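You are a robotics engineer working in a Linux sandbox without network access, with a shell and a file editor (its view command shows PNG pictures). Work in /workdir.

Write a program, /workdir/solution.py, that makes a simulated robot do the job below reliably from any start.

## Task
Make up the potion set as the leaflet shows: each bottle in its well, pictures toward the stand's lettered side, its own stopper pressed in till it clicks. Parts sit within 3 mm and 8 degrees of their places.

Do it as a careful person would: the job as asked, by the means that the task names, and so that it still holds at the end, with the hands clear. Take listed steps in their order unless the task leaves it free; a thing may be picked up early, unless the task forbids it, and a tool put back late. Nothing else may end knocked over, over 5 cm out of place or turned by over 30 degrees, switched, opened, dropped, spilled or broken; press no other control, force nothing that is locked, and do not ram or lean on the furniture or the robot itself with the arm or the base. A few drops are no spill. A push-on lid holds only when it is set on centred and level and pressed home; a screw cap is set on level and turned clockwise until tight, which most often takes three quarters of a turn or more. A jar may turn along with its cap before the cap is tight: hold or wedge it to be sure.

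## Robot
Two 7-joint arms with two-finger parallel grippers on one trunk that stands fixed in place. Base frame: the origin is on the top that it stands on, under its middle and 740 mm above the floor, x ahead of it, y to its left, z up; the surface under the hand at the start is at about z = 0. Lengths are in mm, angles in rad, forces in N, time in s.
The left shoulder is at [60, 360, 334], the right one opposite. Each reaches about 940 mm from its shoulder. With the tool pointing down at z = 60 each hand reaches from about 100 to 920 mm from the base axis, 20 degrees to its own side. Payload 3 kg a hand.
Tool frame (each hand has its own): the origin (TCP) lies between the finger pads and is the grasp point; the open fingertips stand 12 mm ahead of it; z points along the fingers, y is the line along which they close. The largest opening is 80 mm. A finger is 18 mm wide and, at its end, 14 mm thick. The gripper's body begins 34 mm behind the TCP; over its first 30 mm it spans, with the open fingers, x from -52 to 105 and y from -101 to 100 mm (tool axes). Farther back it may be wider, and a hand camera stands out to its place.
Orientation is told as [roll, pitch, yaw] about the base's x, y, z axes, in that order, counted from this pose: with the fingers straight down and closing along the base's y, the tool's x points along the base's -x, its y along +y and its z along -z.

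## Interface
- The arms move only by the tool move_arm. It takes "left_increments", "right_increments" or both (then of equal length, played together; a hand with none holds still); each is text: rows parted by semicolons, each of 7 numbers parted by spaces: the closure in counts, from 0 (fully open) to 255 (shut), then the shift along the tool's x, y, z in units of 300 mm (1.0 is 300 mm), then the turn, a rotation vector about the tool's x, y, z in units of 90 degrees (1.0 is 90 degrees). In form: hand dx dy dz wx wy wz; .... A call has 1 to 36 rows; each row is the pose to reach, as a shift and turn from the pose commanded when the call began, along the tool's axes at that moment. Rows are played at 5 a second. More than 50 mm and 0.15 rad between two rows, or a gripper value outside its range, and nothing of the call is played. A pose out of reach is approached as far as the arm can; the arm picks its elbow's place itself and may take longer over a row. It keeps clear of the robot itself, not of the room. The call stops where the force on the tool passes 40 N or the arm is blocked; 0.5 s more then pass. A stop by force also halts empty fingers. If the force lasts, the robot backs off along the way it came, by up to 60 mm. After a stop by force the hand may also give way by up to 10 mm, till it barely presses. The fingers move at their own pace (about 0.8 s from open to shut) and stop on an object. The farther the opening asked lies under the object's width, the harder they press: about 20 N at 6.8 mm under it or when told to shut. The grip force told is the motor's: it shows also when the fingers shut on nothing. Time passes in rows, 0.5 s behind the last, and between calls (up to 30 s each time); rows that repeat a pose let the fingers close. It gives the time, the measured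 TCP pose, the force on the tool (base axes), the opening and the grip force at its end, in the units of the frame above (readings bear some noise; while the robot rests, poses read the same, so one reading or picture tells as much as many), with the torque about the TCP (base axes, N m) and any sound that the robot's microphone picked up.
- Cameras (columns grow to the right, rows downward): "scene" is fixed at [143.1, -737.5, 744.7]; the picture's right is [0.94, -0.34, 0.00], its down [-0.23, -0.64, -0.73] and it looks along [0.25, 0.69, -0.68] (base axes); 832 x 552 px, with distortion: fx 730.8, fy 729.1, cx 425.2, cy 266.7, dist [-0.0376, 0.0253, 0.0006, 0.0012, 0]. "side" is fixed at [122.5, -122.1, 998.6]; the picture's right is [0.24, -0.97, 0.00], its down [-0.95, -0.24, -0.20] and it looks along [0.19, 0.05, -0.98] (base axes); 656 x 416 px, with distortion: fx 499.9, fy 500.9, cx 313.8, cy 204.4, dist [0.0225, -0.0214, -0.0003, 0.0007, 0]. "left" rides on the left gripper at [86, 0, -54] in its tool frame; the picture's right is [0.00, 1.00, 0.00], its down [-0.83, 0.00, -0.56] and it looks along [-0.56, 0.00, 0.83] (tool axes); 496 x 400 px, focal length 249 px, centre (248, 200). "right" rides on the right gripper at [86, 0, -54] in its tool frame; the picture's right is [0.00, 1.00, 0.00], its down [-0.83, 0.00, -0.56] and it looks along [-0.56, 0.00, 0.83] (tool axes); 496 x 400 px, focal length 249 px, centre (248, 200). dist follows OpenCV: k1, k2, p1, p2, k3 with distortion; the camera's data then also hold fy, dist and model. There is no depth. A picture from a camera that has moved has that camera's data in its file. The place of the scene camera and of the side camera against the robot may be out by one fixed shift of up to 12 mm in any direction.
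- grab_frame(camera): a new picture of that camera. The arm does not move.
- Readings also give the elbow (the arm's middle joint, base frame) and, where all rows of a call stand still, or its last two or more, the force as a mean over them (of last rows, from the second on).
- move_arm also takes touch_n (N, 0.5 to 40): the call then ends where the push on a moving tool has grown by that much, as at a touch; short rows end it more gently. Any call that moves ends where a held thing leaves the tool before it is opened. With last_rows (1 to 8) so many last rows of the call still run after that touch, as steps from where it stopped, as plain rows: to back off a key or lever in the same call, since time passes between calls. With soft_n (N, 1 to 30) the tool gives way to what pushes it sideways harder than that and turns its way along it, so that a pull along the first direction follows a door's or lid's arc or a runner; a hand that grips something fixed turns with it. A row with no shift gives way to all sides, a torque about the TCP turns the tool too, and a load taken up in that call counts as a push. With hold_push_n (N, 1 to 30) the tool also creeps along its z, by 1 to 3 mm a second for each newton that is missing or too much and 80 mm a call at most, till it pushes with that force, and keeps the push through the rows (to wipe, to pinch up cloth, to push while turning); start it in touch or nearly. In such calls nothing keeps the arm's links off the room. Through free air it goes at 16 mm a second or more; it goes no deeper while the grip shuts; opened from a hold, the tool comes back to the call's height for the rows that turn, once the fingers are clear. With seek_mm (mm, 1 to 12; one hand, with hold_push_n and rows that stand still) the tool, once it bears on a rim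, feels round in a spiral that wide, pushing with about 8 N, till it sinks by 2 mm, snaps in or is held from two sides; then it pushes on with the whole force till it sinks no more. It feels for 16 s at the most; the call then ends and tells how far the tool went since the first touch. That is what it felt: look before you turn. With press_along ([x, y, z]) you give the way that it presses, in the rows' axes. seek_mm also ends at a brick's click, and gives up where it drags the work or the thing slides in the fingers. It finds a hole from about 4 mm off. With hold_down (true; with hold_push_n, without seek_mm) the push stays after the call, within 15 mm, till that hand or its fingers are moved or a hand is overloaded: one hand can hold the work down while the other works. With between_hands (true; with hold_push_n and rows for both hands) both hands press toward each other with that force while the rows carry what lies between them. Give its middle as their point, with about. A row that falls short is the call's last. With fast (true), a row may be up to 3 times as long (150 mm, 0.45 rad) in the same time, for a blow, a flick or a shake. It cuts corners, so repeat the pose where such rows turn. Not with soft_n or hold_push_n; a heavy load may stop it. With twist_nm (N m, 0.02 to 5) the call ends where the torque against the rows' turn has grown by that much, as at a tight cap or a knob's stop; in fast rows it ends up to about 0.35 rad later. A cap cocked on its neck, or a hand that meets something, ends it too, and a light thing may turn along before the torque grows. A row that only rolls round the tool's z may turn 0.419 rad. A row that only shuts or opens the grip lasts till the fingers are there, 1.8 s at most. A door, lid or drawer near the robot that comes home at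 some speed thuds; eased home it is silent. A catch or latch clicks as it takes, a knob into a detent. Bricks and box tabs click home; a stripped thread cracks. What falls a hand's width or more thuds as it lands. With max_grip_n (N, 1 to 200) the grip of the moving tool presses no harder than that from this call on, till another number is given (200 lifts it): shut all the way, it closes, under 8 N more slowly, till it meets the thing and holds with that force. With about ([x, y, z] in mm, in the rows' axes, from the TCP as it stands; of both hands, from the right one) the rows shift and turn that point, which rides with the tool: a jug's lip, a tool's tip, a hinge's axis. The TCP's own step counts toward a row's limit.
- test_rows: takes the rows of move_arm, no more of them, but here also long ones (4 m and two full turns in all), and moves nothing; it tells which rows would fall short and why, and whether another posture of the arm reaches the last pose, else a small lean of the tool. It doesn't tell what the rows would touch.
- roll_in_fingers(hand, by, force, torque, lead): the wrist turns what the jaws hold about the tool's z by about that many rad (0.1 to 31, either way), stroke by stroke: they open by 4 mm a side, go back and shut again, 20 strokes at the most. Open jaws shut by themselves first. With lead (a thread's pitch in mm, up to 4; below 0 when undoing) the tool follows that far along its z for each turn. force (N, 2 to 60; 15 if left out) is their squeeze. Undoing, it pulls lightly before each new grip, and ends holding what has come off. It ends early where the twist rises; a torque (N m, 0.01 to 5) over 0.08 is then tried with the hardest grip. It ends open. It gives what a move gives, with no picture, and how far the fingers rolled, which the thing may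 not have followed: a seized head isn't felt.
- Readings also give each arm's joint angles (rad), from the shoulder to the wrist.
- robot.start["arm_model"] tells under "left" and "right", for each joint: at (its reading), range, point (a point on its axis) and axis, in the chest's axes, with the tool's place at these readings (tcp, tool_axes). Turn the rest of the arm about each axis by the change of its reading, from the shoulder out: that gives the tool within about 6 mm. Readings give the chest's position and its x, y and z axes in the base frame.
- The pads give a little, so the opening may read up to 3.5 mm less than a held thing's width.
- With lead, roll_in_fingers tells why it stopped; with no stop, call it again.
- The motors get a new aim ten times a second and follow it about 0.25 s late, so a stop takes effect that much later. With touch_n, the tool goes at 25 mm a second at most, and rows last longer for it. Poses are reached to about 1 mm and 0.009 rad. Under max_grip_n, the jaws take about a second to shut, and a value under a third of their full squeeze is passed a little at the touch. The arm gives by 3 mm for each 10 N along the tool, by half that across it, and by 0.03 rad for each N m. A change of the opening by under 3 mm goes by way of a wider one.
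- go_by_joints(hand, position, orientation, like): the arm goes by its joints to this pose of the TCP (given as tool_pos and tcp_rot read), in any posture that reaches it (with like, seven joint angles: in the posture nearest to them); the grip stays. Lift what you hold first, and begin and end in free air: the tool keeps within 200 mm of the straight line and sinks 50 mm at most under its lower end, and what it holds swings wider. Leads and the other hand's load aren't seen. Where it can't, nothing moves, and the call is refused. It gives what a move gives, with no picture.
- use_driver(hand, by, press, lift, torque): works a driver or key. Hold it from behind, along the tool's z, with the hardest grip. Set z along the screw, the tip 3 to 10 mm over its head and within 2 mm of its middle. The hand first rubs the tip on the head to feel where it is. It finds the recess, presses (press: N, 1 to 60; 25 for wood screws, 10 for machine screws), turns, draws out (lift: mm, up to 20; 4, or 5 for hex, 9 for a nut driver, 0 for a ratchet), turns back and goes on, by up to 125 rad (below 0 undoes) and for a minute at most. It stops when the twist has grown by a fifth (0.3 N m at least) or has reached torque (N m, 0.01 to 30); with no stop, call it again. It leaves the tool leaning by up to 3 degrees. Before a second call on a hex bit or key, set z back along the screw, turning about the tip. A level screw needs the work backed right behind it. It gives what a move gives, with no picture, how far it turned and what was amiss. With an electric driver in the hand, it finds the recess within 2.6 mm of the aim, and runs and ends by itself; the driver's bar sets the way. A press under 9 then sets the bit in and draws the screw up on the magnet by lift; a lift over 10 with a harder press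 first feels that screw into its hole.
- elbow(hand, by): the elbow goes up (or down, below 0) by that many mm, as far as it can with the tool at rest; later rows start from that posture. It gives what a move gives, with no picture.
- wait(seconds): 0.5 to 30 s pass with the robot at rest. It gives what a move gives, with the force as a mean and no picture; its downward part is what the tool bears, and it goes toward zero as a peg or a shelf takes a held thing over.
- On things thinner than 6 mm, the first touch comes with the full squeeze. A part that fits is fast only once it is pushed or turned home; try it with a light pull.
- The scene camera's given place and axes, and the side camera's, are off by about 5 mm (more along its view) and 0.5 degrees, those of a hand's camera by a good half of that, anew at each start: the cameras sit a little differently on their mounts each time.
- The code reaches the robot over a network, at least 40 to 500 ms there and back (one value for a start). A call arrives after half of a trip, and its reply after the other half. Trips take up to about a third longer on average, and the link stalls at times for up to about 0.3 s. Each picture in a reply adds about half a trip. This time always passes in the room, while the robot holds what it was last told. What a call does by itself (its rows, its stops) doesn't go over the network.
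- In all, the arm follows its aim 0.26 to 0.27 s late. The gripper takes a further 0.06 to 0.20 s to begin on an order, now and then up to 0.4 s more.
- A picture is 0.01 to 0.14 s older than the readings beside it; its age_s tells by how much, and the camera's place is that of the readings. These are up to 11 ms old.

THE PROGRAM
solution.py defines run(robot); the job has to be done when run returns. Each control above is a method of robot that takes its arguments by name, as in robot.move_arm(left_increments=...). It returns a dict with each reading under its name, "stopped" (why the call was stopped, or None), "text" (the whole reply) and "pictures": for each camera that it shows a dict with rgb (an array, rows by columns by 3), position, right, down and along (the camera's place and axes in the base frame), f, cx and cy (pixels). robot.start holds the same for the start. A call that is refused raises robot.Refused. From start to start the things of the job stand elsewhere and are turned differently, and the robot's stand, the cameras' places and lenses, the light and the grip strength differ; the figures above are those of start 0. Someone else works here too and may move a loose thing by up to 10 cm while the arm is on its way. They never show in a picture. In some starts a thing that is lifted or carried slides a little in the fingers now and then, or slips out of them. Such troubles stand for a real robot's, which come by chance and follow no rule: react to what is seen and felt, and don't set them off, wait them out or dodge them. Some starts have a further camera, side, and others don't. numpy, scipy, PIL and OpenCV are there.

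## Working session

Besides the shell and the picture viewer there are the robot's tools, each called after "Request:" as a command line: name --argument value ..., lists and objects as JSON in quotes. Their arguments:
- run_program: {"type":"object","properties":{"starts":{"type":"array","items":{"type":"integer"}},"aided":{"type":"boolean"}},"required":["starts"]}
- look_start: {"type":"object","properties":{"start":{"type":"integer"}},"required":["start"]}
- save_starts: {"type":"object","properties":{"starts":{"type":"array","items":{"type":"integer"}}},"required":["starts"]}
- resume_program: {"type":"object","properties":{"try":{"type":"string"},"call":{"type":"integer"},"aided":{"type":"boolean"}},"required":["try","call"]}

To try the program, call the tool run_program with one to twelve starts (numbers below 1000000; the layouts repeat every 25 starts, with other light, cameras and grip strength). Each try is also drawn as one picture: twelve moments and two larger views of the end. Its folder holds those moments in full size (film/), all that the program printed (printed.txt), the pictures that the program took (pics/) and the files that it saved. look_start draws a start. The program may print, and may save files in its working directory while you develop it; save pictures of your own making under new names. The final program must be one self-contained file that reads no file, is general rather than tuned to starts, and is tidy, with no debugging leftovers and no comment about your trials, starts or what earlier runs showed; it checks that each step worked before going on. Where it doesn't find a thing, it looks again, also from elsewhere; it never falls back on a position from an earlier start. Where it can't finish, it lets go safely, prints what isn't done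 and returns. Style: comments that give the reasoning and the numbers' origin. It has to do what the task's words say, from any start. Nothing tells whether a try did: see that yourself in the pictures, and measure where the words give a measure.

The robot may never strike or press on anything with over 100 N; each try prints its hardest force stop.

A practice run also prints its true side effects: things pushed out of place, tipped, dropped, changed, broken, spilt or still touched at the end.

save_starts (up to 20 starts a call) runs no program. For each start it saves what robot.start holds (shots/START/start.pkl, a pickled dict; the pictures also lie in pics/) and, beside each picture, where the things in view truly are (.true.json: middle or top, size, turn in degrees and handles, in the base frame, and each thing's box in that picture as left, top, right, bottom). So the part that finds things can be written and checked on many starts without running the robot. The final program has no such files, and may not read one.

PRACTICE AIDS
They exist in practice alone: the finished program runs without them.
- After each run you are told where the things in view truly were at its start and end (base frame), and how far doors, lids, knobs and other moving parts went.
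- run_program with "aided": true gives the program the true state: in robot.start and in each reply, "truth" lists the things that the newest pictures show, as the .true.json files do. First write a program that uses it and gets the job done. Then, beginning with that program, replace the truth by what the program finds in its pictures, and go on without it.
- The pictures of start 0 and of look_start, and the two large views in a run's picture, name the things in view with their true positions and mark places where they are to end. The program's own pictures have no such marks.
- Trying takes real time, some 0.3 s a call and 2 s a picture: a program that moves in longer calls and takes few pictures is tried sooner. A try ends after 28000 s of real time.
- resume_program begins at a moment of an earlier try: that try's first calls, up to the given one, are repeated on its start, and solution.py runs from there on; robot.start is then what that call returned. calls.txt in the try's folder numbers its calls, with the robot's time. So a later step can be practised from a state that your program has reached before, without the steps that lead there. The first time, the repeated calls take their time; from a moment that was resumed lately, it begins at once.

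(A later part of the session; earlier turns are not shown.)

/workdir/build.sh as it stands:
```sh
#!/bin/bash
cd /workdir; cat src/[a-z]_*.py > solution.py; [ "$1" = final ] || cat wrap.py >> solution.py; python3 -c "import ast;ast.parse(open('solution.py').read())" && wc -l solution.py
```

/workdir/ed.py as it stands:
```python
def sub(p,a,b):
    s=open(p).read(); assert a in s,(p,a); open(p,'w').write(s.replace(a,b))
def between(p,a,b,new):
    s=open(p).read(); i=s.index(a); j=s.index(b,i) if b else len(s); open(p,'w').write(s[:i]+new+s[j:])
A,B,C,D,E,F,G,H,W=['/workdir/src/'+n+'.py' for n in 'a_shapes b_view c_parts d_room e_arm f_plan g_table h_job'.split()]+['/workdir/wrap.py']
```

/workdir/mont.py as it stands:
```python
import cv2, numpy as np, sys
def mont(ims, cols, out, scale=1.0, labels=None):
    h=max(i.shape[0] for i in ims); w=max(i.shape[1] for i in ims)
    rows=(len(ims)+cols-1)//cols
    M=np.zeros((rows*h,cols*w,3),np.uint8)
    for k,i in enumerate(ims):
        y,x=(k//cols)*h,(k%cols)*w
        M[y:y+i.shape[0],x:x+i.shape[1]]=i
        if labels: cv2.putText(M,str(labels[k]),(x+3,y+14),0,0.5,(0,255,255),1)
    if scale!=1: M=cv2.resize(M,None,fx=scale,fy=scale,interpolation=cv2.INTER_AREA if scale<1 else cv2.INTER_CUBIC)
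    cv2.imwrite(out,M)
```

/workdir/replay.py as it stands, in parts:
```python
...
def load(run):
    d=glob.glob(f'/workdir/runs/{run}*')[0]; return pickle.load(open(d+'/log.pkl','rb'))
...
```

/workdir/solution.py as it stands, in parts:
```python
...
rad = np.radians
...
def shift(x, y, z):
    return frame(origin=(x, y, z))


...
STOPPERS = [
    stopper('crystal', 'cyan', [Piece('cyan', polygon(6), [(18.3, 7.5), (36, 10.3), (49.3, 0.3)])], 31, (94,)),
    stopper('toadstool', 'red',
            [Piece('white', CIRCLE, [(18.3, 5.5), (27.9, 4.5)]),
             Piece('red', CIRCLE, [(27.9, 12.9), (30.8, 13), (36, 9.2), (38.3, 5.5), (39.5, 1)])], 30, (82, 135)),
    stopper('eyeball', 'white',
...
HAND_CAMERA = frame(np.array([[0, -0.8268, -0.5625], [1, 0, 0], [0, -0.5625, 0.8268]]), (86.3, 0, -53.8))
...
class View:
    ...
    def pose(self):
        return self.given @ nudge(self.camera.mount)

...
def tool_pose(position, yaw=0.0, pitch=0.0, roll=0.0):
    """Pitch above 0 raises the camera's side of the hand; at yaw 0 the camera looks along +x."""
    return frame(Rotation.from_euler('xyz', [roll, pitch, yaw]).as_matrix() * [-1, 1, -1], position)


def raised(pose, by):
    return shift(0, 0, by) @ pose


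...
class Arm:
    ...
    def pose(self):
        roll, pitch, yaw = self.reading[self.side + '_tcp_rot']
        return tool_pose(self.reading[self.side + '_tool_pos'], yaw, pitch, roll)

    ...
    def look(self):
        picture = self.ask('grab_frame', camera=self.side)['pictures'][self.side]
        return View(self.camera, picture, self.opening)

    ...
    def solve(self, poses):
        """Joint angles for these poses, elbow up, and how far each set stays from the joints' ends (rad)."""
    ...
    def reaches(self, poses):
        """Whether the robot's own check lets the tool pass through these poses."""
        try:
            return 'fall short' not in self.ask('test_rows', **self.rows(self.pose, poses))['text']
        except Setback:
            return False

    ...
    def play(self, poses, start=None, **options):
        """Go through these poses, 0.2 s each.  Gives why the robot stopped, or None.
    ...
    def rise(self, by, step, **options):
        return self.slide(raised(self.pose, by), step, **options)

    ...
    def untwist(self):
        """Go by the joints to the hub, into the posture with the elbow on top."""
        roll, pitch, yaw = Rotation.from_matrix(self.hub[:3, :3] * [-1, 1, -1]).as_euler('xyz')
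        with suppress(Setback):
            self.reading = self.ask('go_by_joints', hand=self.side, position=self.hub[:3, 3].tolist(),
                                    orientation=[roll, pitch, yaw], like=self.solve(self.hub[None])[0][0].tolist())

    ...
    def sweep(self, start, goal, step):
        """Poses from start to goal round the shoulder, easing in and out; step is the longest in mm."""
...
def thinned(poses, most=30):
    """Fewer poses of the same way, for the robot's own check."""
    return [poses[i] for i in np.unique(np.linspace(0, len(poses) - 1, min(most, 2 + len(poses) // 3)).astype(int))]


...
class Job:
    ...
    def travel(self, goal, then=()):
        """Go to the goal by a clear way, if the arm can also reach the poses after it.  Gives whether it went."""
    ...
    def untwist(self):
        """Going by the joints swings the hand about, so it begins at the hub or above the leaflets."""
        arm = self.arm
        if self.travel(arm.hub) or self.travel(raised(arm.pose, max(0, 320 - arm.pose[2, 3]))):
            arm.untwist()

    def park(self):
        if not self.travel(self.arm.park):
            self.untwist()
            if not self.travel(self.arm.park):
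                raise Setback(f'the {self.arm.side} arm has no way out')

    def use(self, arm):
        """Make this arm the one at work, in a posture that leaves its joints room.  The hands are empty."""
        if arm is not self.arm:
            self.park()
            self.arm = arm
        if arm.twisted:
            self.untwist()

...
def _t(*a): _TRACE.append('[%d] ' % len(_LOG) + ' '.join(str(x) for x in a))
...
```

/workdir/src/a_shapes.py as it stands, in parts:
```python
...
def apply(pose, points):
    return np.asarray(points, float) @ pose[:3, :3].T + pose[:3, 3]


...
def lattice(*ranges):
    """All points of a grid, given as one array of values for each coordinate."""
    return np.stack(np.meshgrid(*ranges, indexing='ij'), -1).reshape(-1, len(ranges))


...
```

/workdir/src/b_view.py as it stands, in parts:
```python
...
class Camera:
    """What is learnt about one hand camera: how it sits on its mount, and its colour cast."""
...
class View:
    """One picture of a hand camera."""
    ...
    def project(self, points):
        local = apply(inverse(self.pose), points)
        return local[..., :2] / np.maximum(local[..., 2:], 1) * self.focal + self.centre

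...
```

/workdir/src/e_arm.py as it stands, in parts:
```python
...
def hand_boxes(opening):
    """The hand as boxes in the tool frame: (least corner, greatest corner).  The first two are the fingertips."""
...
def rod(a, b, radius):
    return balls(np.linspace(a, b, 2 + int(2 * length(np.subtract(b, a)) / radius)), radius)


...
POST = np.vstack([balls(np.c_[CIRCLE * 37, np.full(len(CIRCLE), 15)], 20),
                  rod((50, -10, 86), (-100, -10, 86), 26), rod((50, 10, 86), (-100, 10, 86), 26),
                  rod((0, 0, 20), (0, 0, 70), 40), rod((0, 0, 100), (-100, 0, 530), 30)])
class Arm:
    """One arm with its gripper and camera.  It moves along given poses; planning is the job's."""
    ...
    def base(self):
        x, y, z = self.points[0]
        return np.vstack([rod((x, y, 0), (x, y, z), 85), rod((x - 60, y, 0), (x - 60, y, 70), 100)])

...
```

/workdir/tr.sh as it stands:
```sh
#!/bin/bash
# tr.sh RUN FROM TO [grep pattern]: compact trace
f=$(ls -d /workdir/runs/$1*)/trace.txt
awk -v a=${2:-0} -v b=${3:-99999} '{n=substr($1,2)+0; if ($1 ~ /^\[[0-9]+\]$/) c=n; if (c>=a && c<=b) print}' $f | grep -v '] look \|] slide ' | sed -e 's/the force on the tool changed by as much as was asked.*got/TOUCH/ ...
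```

View /workdir/v/a.png

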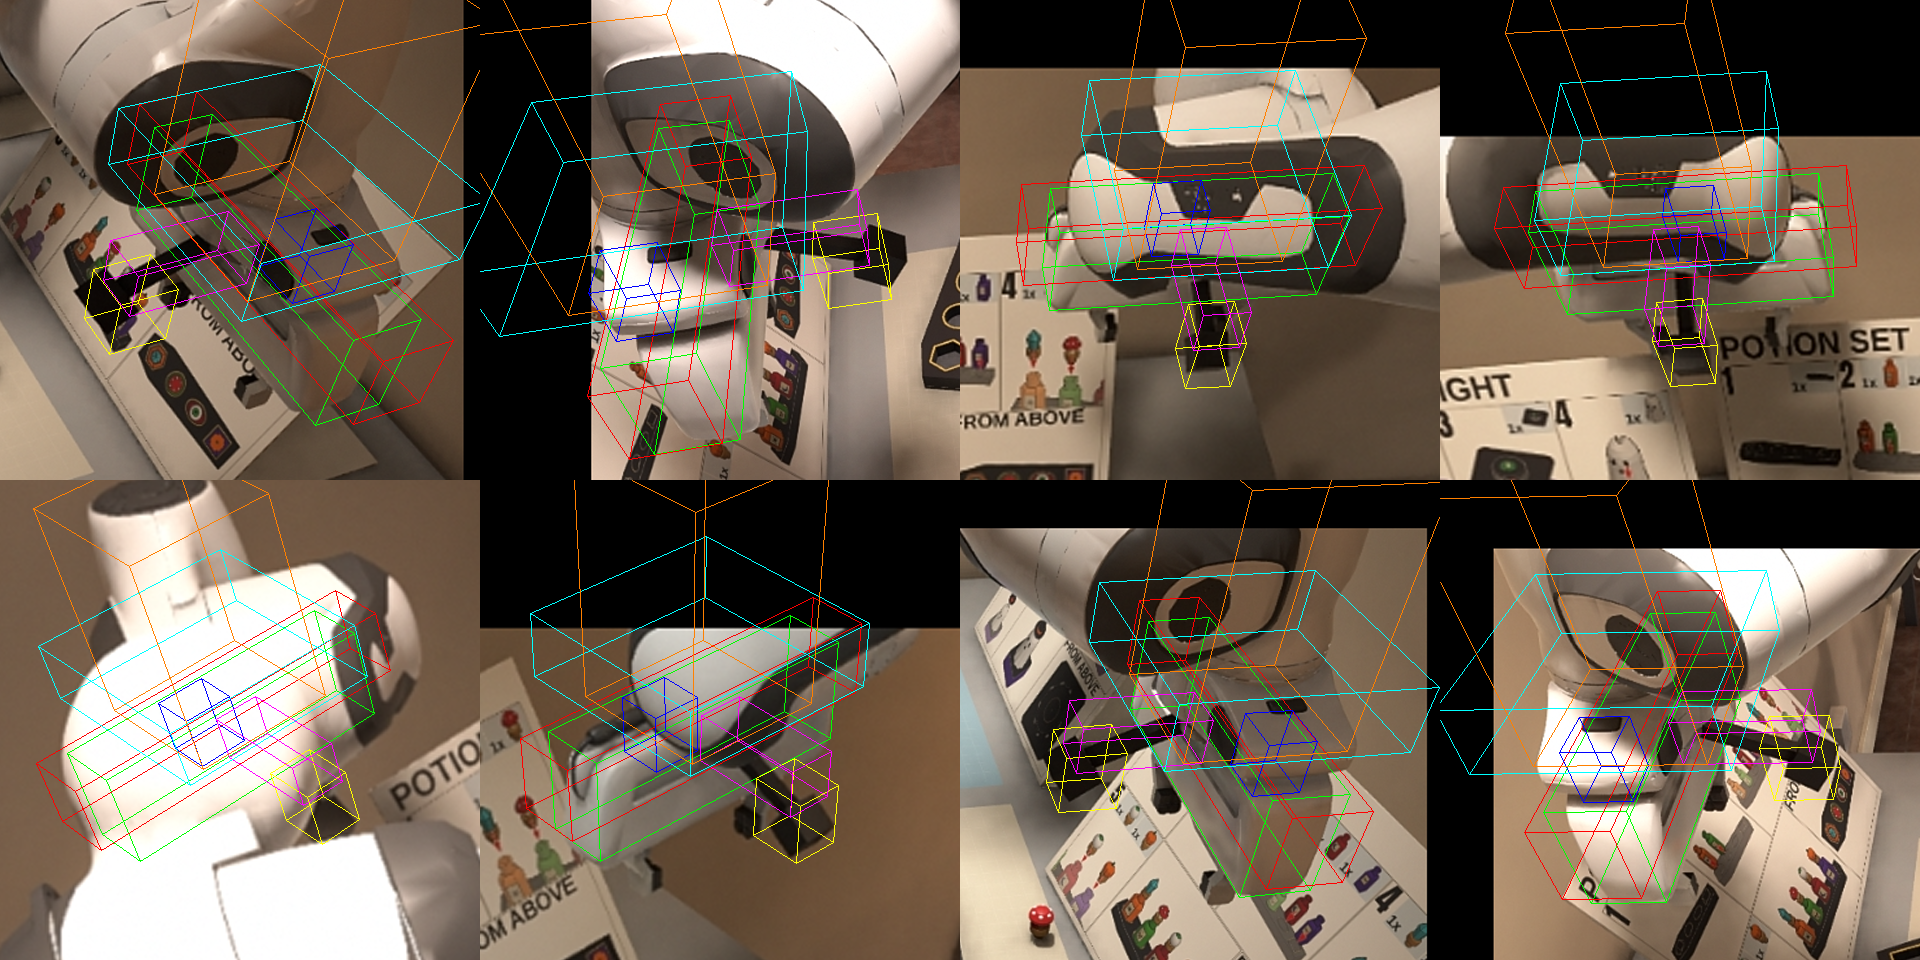

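```bash
cd /workdir && cat > exp2.py <<'E'

def _exp(robot):
    job = Job(robot); L, R = job.arms
    for arm in job.arms: arm.rise(max(0, 370 - arm.pose[2, 3]), 35)
    job.arm = L; job.park(); job.arm = R
    def go(arm, goal): return arm.play(arm.sweep(arm.pose, goal, 40) + [goal])
    go(R, tool_pose((330, -150, 230), 0.0))
    go(L, tool_pose((330, 130, 310), -np.pi / 2, rad(56)) @ shift(*-HAND_CAMERA[:3, 3]))
    for yaw in (0, 45, 90, 135, 180, -45, -90):
        go(R, tool_pose((330, -150, 230), rad(yaw))); L.reading = R.reading; L.look()
    go(R, tool_pose((330, -150, 330), 0, 0, rad(60))); L.reading = R.reading; L.look()
    go(R, tool_pose((330, -150, 330), 0)); job.park(); job.arm = L; L.reading = R.reading
    for eye, yaw in (((330, -200, 120), 210), ((200, -100, 130), 250), ((340, -360, 120), 180), ((250, 0, 150), 180), ((200, -170, 150), 140)):
        g = tool_pose(eye, rad(yaw), rad(35)) @ shift(*-HAND_CAMERA[:3, 3])
        if job.travel(g): L.look()
    job.travel(tool_pose((300, -100, 150), -1.5))
    for by in (300, -100, 300):
        r = L.reading = robot.elbow(hand='left', by=by); _t('elbow', by, r['t'], r['left_tool_pos'], r['left_elbow'], r['left_joint angles'], [l for l in r['text'].split('\n') if not l.startswith(('left_', 'right_', 'chest'))])
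    k = STOPPERS[0]; pose = shift(17, -172, 0)
    for arm in (L, R):
        job.use(arm); job.untwist(); arm.order = 30
        for yaw in range(-180, 180, 15):
            out = []
            for lean in range(-50, 51, 10):
                g = pose @ tool_pose((0, 0, 14), rad(yaw), rad(lean)) @ shift(0, 0, -6)
                if arm.solve(g[None])[1][0] < -0.15: out.append(' '); continue
                up = raised(g, 110)
                out.append('#' if arm.reaches(thinned(arm.sweep(arm.pose, up, 44), 20) + [raised(g, 55), g]) else '.')
            _t('REACH', arm.side, '%4d' % yaw, ''.join(out))
_run = _exp
E
./build.sh; cat exp2.py >> solution.py
```

```text
1924 solution.py
```

Request:
run_program --starts '[23]' --aided true

```text
start 23: the program ran to its end; ended at 33 s after 40 calls; force stops 0; side effects: none; picture: runs/018_start23/film.png
truly, at the start (base frame, mm): potion stand middle [236.0, 6.0, 10.0], turned 91.0 degrees; round potion bottle middle [104.0, -89.0, 35.0], turned 134.0 degrees; square potion bottle middle [399.0, -10.0, 35.0], turned -139.0 degrees; six-sided potion bottle middle [151.0, 225.0, 35.0], turned 121.0 degrees; oval potion bottle middle [104.0, 32.0, 35.0], turned 18.0 degrees; toadstool stopper middle [351.0, -202.0, 20.0], turned -111.0 degrees; pumpkin stopper middle [373.0, 125.0, 21.0], turned 55.0 degrees; crystal stopper middle [17.0, -172.0, 25.0], turned -137.0 degrees; eyeball stopper middle [286.0, -202.0, 20.0], turned 56.0 degrees; leaflet middle [562.0, -11.0, 133.0], turned -92.0 degrees; leaflet middle [545.0, 433.0, 133.0], turned -90.0 degrees; ghost shade middle [296.0, 303.0, 48.0], turned -100.0 degrees
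truly, at the end (base frame, mm): potion stand middle [236.0, 6.0, 10.0], turned 91.0 degrees; round potion bottle middle [104.0, -89.0, 35.0], turned 134.0 degrees; square potion bottle middle [399.0, -10.0, 35.0], turned -139.0 degrees; six-sided potion bottle middle [151.0, 225.0, 35.0], turned 121.0 degrees; oval potion bottle middle [104.0, 32.0, 35.0], turned 18.0 degrees; toadstool stopper middle [351.0, -202.0, 20.0], turned -111.0 degrees; pumpkin stopper middle [373.0, 125.0, 21.0], turned 55.0 degrees; crystal stopper middle [17.0, -172.0, 25.0], turned -137.0 degrees; eyeball stopper middle [286.0, -202.0, 20.0], turned 56.0 degrees; ghost shade middle [296.0, 303.0, 48.0], turned -100.0 degrees; leaflet middle [562.0, -11.0, 133.0], turned -92.0 degrees; witch hat middle [181.0, 318.0, 23.0], turned -90.0 degrees; night light base middle [261.0, 433.0, 15.0], turned -90.0 degrees; leaflet middle [545.0, 433.0, 133.0], turned -90.0 degrees
_exp
    go(R, tool_pose((330, -150, 330), 0)); job.park(); job.arm = L; L.reading = R.reading
                                           ~~~~~~~~^^
  File "solution.py", line 1436, in park
    raise Setback(f'the {self.arm.side} arm has no way out')
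<run_path>.Setback: the right arm has no way out

calls 40 real 34 s
```

```bash
cd /workdir && W=220 ./tr.sh 018 0 99 'move|test' | head -22; cat > t28.py <<'E'
exec(open('dev.py').read())
import sys
st,log=pickle.load(open(glob.glob('runs/%s*'%sys.argv[1])[0]+'/log.pkl','rb')); ims=[]
for n,l in enumerate(log):
    if l[0]!='grab_frame': continue
    p=l[2]['pictures']['left']; v=View(Camera(),dict(p,rgb=cv2.imdecode(p['rgb'],1)),80); rd=[x[2] for x in log[:n] if x[0]=='move_arm'][-1]
    r,pi,y=rd['right_tcp_rot']; T=tool_pose(rd['right_tool_pos'],y,pi,r); c=v.project(apply(T,[[0,0,-100]]))[0]; k=1.9
    M=np.array([[-k,0,240+k*c[0]],[0,-k,240+k*c[1]]]); im=cv2.warpAffine(v.raw[:,:,::-1].copy(),M,(480,480),flags=cv2.INTER_CUBIC)
    for n,b in enumerate(hand_boxes(80)[6:]):
        X=lattice(*b.T); P=v.project(apply(T,X))@M[:,:2].T+M[:,2]
        cv2.polylines(im,[cv2.convexHull(np.int32(P))],True,[(0,255,0),(0,0,255),(255,0,0),(0,255,255),(255,0,255),(255,255,0),(0,128,255),(255,255,255),(128,0,255)][n],1)
    ims.append(im)
ims=(ims+[ims[0]*0]*8)[:8]
cv2.imwrite('v/a.png',np.vstack([np.hstack(ims[:4]),np.hstack(ims[4:])]))
E
python3 t28.py 018
```

```text
[1] move left 3 {} t 2.0 [592.9, 178.2, 369.6] [0.0, 0.0, 0.0] F [0.2, -0.9, -0.3] w 80.3 0.0 ['head pan, tilt: [-0.086, 1.117]']
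[2] move right 3 {} t 3.1 [475.5, -229.4, 369.7] [0.0, -0.002, 0.0] F [-0.1, 0.3, 0.0] w 80.3 0.1 ['head pan, tilt: [-0.086, 1.117]']
[5] move left 15 {} t 6.9 [299.4, 419.3, 570.7] [0.002, 0.0, -0.799] F [0.8, -0.4, -0.3] w 80.3 0.1 ['head pan, tilt: [-0.086, 1.117]']
[6] move right 9 {} t 9.3 [330.9, -149.5, 230.4] [0.0, 0.0, 0.0] F [0.5, -0.3, 0.2] w 80.3 0.1 ['head pan, tilt: [-0.086, 1.117]']
[7] move left 16 {} t 13.2 [340.5, 151.6, 240.5] [0.002, 0.892, -1.504] F [0.0, 0.0, 0.6] w 80.3 0.1 ['left hand out of reach, approached as far as the arm can: row 13 (row 13: the arm would meet the other arm; short by 
[8] move right 4 {} t 14.7 [329.8, -149.5, 230.2] [0.0, 0.0, 0.0] F [-0.5, 0.7, -0.4] w 80.3 0.1 ['head pan, tilt: [-0.086, 1.117]']
[10] move right 9 {} t 17.2 [331.7, -151.2, 230.2] [0.002, 0.0, 0.785] F [-0.1, 0.1, 0.3] w 80.3 0.1 ['head pan, tilt: [-0.086, 1.117]']
[12] move right 9 {} t 19.6 [329.0, -149.6, 229.6] [0.002, 0.0, 1.574] F [-0.1, -0.2, 0.7] w 80.3 0.1 ['head pan, tilt: [-0.086, 1.117]']
[14] move right 9 {} t 22.1 [329.7, -150.7, 229.7] [0.0, 0.0, 2.356] F [0.2, 0.7, 0.1] w 80.3 0.0 ['head pan, tilt: [-0.086, 1.117]']
[16] move right 9 {} t 23.4 [329.8, -150.8, 229.8] [-0.002, 0.0, 2.492] F [0.8, -0.1, -0.4] w 80.3 0.1 ['right hand out of reach, approached as far as the arm can: row 3 (row 3: the arm would meet the other arm; short by
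[18] move right 28 {} t 28.5 [331.0, -150.2, 230.1] [-0.002, 0.0, -0.105] F [-0.3, -0.7, 0.2] w 80.3 0.1 ['right hand out of reach, approached as far as the arm can: row 22 (row 22: the arm would meet the other arm; shor
[20] move right 15 {} t 29.6 [331.0, -150.1, 230.0] [-0.002, 0.0, -0.113] F [-0.5, -0.5, 0.3] w 80.3 0.0 ['right hand out of reach, approached as far as the arm can: row 2 (row 2: the arm would meet the other arm; short 
[22] move right 11 {} t 30.6 [331.0, -150.2, 230.0] [-0.002, 0.0, -0.112] F [0.0, 0.2, -0.2] w 80.3 0.0 ['right hand out of reach, approached as far as the arm can: row 1 (row 1: the arm would meet the other arm; short b
[24] move right 6 {} t 31.5 [331.0, -150.1, 230.0] [-0.002, 0.0, -0.112] F [-0.3, -0.3, 0.1] w 80.3 0.0 ['right hand out of reach, approached as far as the arm can: row 1 (row 1: the arm would meet the other arm; short b
[25] test right hand would fall short: row 1, 2, 3, 4, 5, 6 (row 1: the arm would meet the other arm; short by 14.0 mm and 0.035 rad; another posture of the arm reaches the last pose)
[26] test right hand would fall short: row 1, 2, 3, 4, 5, 6, 7 (row 1: the arm would meet the other arm; short by 5.0 mm and 0.0 rad; another posture of the arm reaches the last pose)
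[27] test right hand would fall short: row 1, 2, 3, 4, 5, 6, 7 (row 1: the arm would meet the other arm; short by 10.0 mm and 0.0 rad; another posture of the arm reaches the last pose)
[28] test right hand would fall short: row 1, 2, 3, 4, 5, 6, 7 (row 1: the arm would meet the other arm; short by 11.0 mm and 0.0 rad; another posture of the arm reaches the last pose)
[29] test right hand would fall short: row 2, 3, 4, 5 (row 2: the arm would meet the other arm; short by 16.0 mm and 0.262 rad; no clear posture reaches the last pose from here; it does with the tool turned by [0.262, -0
[30] test right hand would fall short: row 1, 2, 3, 4, 5, 6, 7 (row 1: the arm would meet the other arm; short by 5.0 mm and 0.0 rad; no clear posture reaches the last pose from here; it does with the tool turned by [0.2
[31] test right hand would fall short: row 1, 2, 3, 4, 5, 6, 7 (row 1: the arm would meet the other arm; short by 10.0 mm and 0.0 rad; no clear posture reaches the last pose from here; it does with the tool turned by [0.
[32] test right hand would fall short: row 1, 2, 3, 4, 5, 6, 7 (row 1: the arm would meet the other arm; short by 11.0 mm and 0.0 rad; no clear posture reaches the last pose from here; it does with the tool turned by [0.
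```

View /workdir/v/a.png

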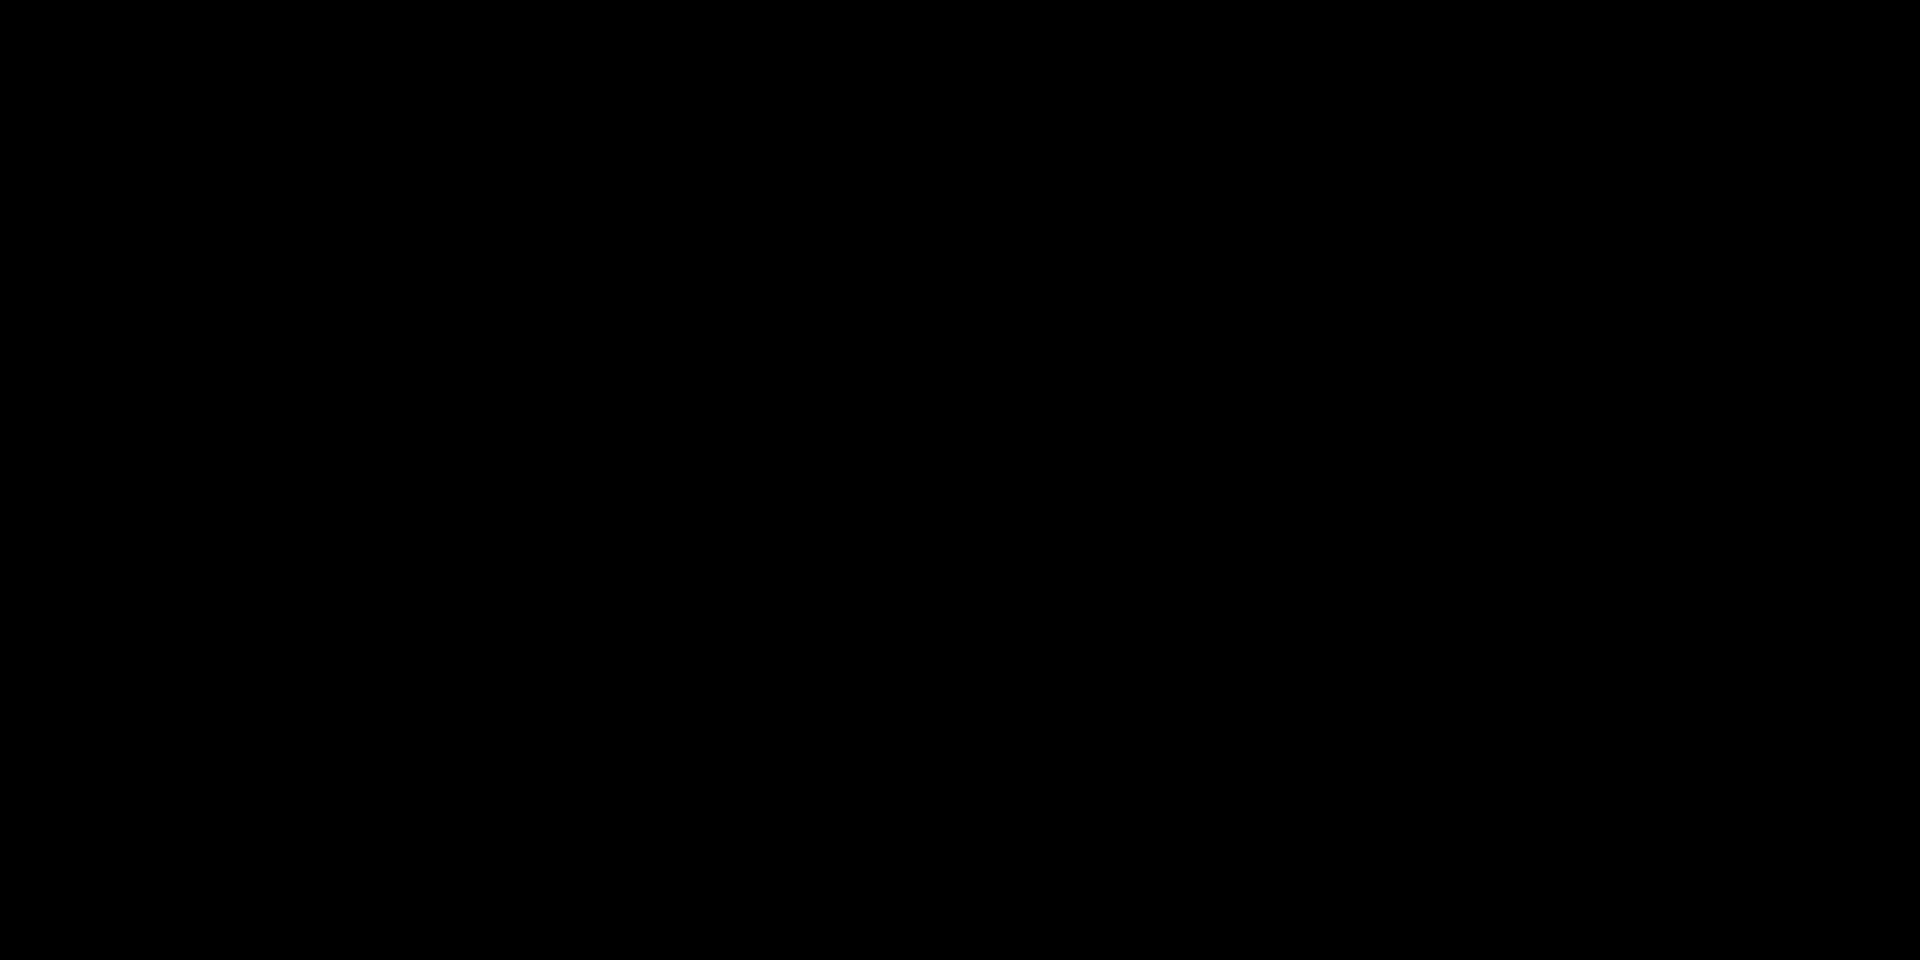

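```bash
cd /workdir && sed -i 's/-np.pi \/ 2, rad(56))/-np.pi \/ 2, rad(-56))/; s/rad(yaw), rad(35))/rad(yaw), rad(-35))/; s/(330, 130, 310)/(330, 150, 310)/' exp2.py && sed -i 's/go(R, tool_pose((330, -150, 330), 0)); job.park(); job.arm = L/go(R, tool_pose((330, -150, 330), 0)); go(R, R.park); job.arm = L/' exp2.py && ./build.sh; cat exp2.py >> solution.py
```

```text
1924 solution.py
```

Request:
run_program --starts '[23]'

```text
start 23: the program ran to its end; ended at 120 s after 418 calls; force stops 0; side effects: none; picture: runs/019_start23/film.png
truly, at the start (base frame, mm): potion stand middle [236.0, 6.0, 10.0], turned 91.0 degrees; round potion bottle middle [104.0, -89.0, 35.0], turned 134.0 degrees; square potion bottle middle [399.0, -10.0, 35.0], turned -139.0 degrees; six-sided potion bottle middle [151.0, 225.0, 35.0], turned 121.0 degrees; oval potion bottle middle [104.0, 32.0, 35.0], turned 18.0 degrees; toadstool stopper middle [351.0, -202.0, 20.0], turned -111.0 degrees; pumpkin stopper middle [373.0, 125.0, 21.0], turned 55.0 degrees; crystal stopper middle [17.0, -172.0, 25.0], turned -137.0 degrees; eyeball stopper middle [286.0, -202.0, 20.0], turned 56.0 degrees; leaflet middle [562.0, -11.0, 133.0], turned -92.0 degrees; leaflet middle [545.0, 433.0, 133.0], turned -90.0 degrees; ghost shade middle [296.0, 303.0, 48.0], turned -100.0 degrees
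truly, at the end (base frame, mm): potion stand middle [236.0, 6.0, 10.0], turned 91.0 degrees; round potion bottle middle [104.0, -89.0, 35.0], turned 134.0 degrees; square potion bottle middle [399.0, -10.0, 35.0], turned -139.0 degrees; six-sided potion bottle middle [151.0, 225.0, 35.0], turned 121.0 degrees; oval potion bottle middle [104.0, 32.0, 35.0], turned 18.0 degrees; toadstool stopper middle [351.0, -202.0, 20.0], turned -111.0 degrees; pumpkin stopper middle [373.0, 125.0, 21.0], turned 55.0 degrees; crystal stopper middle [17.0, -172.0, 25.0], turned -137.0 degrees; eyeball stopper middle [286.0, -202.0, 20.0], turned 56.0 degrees; leaflet middle [562.0, -11.0, 133.0], turned -92.0 degrees
calls 418 real 214 s
```

```bash
cd /workdir && W=260 ./tr.sh 019 0 999 'elbow|joints'; grep REACH runs/019*/trace.txt | cut -d' ' -f2- | paste - - - -; python3 t28.py 019
```

```text
[49] elbow 300 68.5 [300.9, -99.6, 149.2] [99.2, 217.3, 624.3] [1.534, 0.23, -0.438, 2.33, 0.176, 0.611, -0.538] ['t: 68.5', 'left hand out of reach, approached as far as the arm can: row 1', 'head pan, tilt: [-0.086, 1.117]']
[50] elbow -100 70.6 [300.5, -99.9, 149.2] [-68.8, 134.9, 533.7] [2.403, 0.833, -1.347, 2.25, 1.047, 0.993, -1.1] ['t: 70.6', 'head pan, tilt: [-0.086, 1.117]']
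[51] elbow 300 72.2 [300.8, -100.0, 149.5] [67.1, 201.0, 621.1] [1.93, 0.311, -0.826, 2.318, 0.387, 0.648, -0.684] ['t: 72.2', 'left hand out of reach, approached as far as the arm can: row 1', 'head pan, tilt: [-0.086, 1.117]']
[55] joints [ 0.62 -0.34 0.08 2.69 0.04 0.79 -0.03] [0.611, -0.342, 0.087, 2.695, 0.042, 0.789, -0.037] t 77.8 None
[281] joints [ 0.31 -0.37 0.39 2.69 0.19 0.8 -0.15] [0.319, -0.365, 0.391, 2.69, 0.185, 0.801, -0.141] t 106.1 None
REACH left -180 ...........	REACH left -165 ...........	REACH left -150 ###........	REACH left -135 #####......
REACH left -120 ##...#.....	REACH left -105   ...#.....	REACH left  -90   ...#.....	REACH left  -75  ....#.....
REACH left  -60   ...#.....	REACH left  -45    ..#.....	REACH left  -30    ........	REACH left  -15    ........
REACH left    0     .......	REACH left   15      ......	REACH left   30       ..###	REACH left   45 .....#     
REACH left   60 ......#    	REACH left   75 .......##  	REACH left   90 .......##  	REACH left  105 .......#.. 
REACH left  120 ...........	REACH left  135 .....#.....	REACH left  150 ...........	REACH left  165 ...........
REACH right -180 .....  ....	REACH right -165 .....   ...	REACH right -150 .....    ..	REACH right -135 ..... .   .
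REACH right -120 .##..      	REACH right -105 .###.      	REACH right  -90 .....      	REACH right  -75 .....      
REACH right  -60 .....      	REACH right  -45 .....      	REACH right  -30         ...	REACH right  -15       .....
REACH right    0       .....	REACH right   15       .....	REACH right   30       ...##	REACH right   45     . ...##
REACH right   60       ..###	REACH right   75       .###.	REACH right   90       .##..	REACH right  105       .#...
REACH right  120       .##..	REACH right  135       .##..	REACH right  150 ...   ..#..	REACH right  165 .....  ....
```

View /workdir/v/a.png

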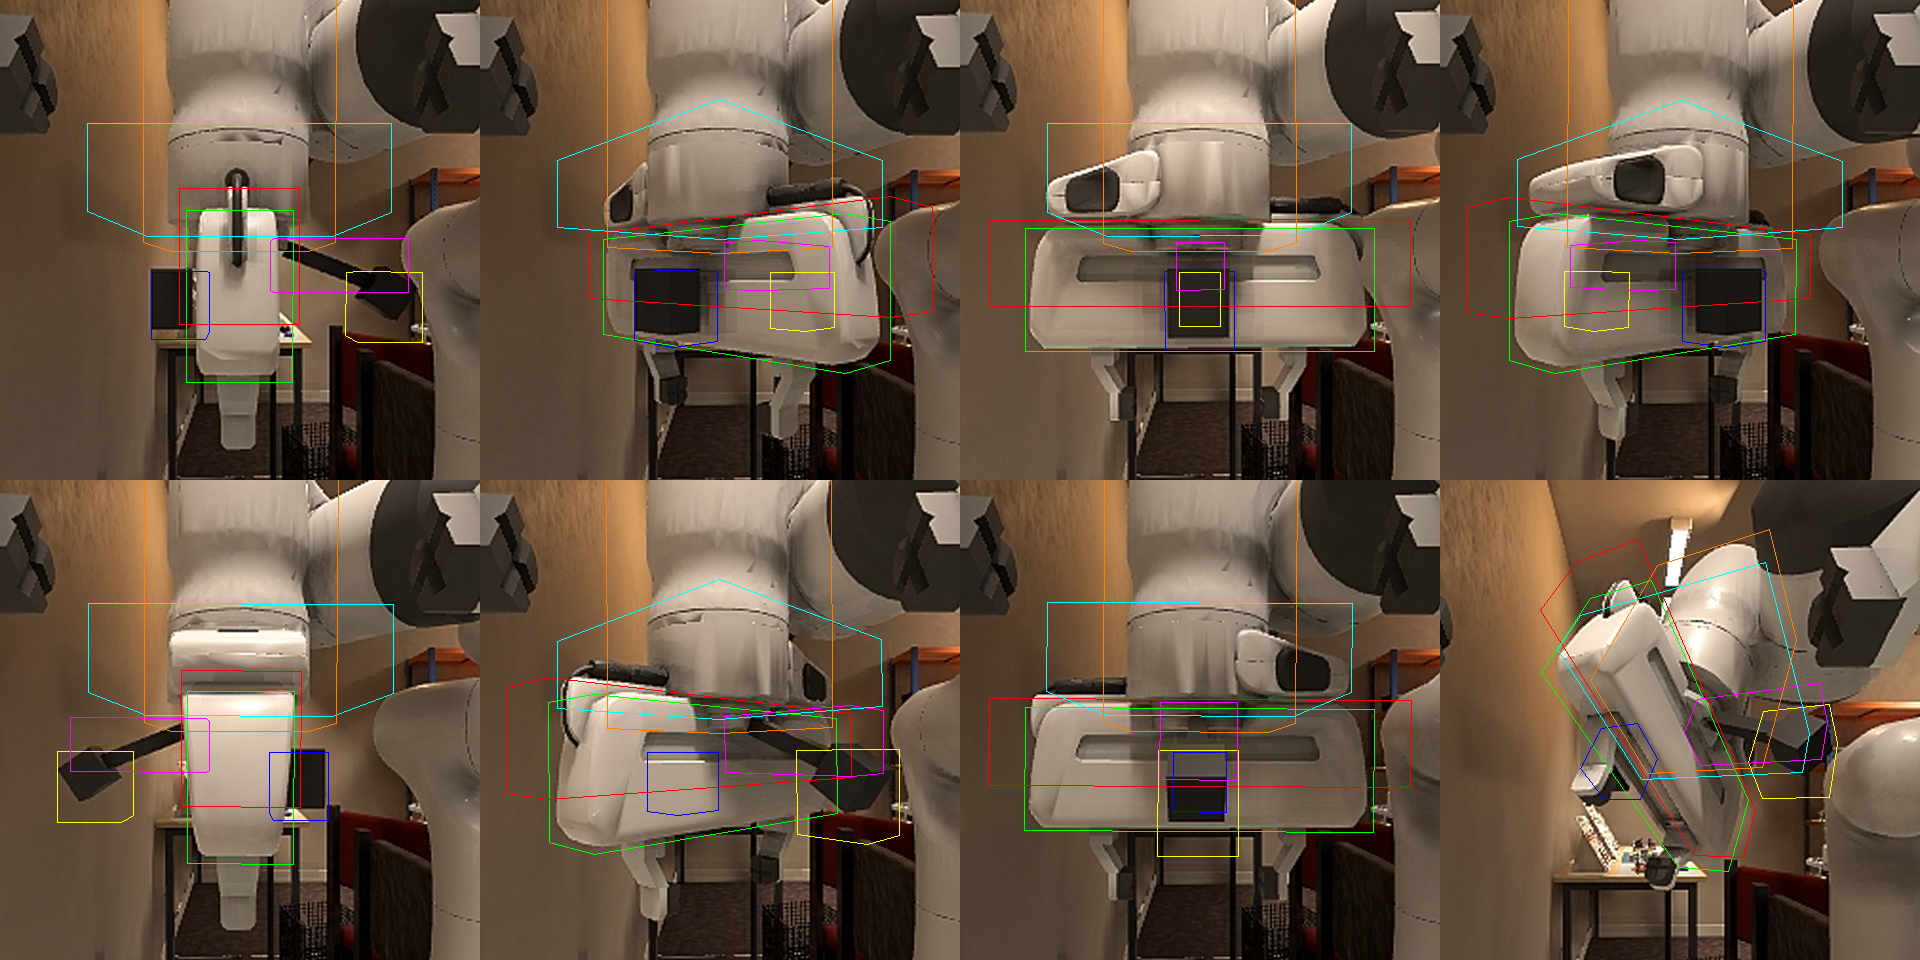

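```bash
cd /workdir && python3 - <<'E'
exec(open('ed.py').read())
between(E, "        [(-22, -122, -110)", "\n\ndef balls", '''        [(-7, 40, -120), (7, 107, -68)],       # its cable
        [(-52, -18, -80), (-20, 18, -40)],     # the block behind it
        [(70, -16, -80), (106, 16, -42)],      # camera
        [(20, -16, -100), (100, 16, -68)],     # its strut
        [(-42, -90, -144), (42, -20, -106)],   # the last link's handle
        [(-48, -32, -250), (48, 32, -95)],     # the last link, as two crossed boxes
        [(-32, -48, -250), (32, 48, -95)]], float)
''')
between(E, "    def base(self):", "    def parked_body", '''    def base(self):
        """The column, the housing behind it and the edges of the foot plate."""
        x, y, z = self.points[0]
        rear = [rod((x - back, y + side * aside, height), (x - front, y + side * aside, height), radius)
                for side in (-1, 1) for back, front, aside, height, radius in ((112, 40, 32, 45, 52), (110, 25, 80, 3, 18))]
        return np.vstack([rod((x, y, 0), (x, y, 50), 75), rod((x, y, 50), (x, y, z), 66), *rear])
''' + "\n")
E
cat > t29.py <<'E'
exec(open('dev.py').read())
st,log=pickle.load(open(glob.glob('runs/019*')[0]+'/log.pkl','rb')); ims=[]
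class R: start=st
arms=[Arm(R,'left'),Arm(R,'right')]
for l in [l for l in log if l[0]=='grab_frame'][8:]:
    p=l[2]['pictures']['left']; v=View(Camera(),dict(p,rgb=cv2.imdecode(p['rgb'],1)),80); im=v.raw[:,:,::-1].copy()
    rays=v.rays(lattice(np.arange(400),np.arange(496))[:,::-1].astype(float))
    for B,col in ((POST,(0,255,255)),(arms[1].base(),(0,255,0))):
        d=B[:,:3]-v.pose[:3,3]; t=rays@d.T; hit=((d**2).sum(1)-t**2<B[:,3]**2)&(t>0)
        m=np.uint8(hit.any(1).reshape(400,496)); im[(m-cv2.erode(m,np.ones((3,3))))>0]=col
    ims.append(im[::-1,::-1])
ims=(ims+[ims[0]*0]*6)[:6]; cv2.imwrite('v/a.png',np.vstack([np.hstack(ims[:3]),np.hstack(ims[3:])]))
E
python3 t29.py
```

```text
(no output)
```

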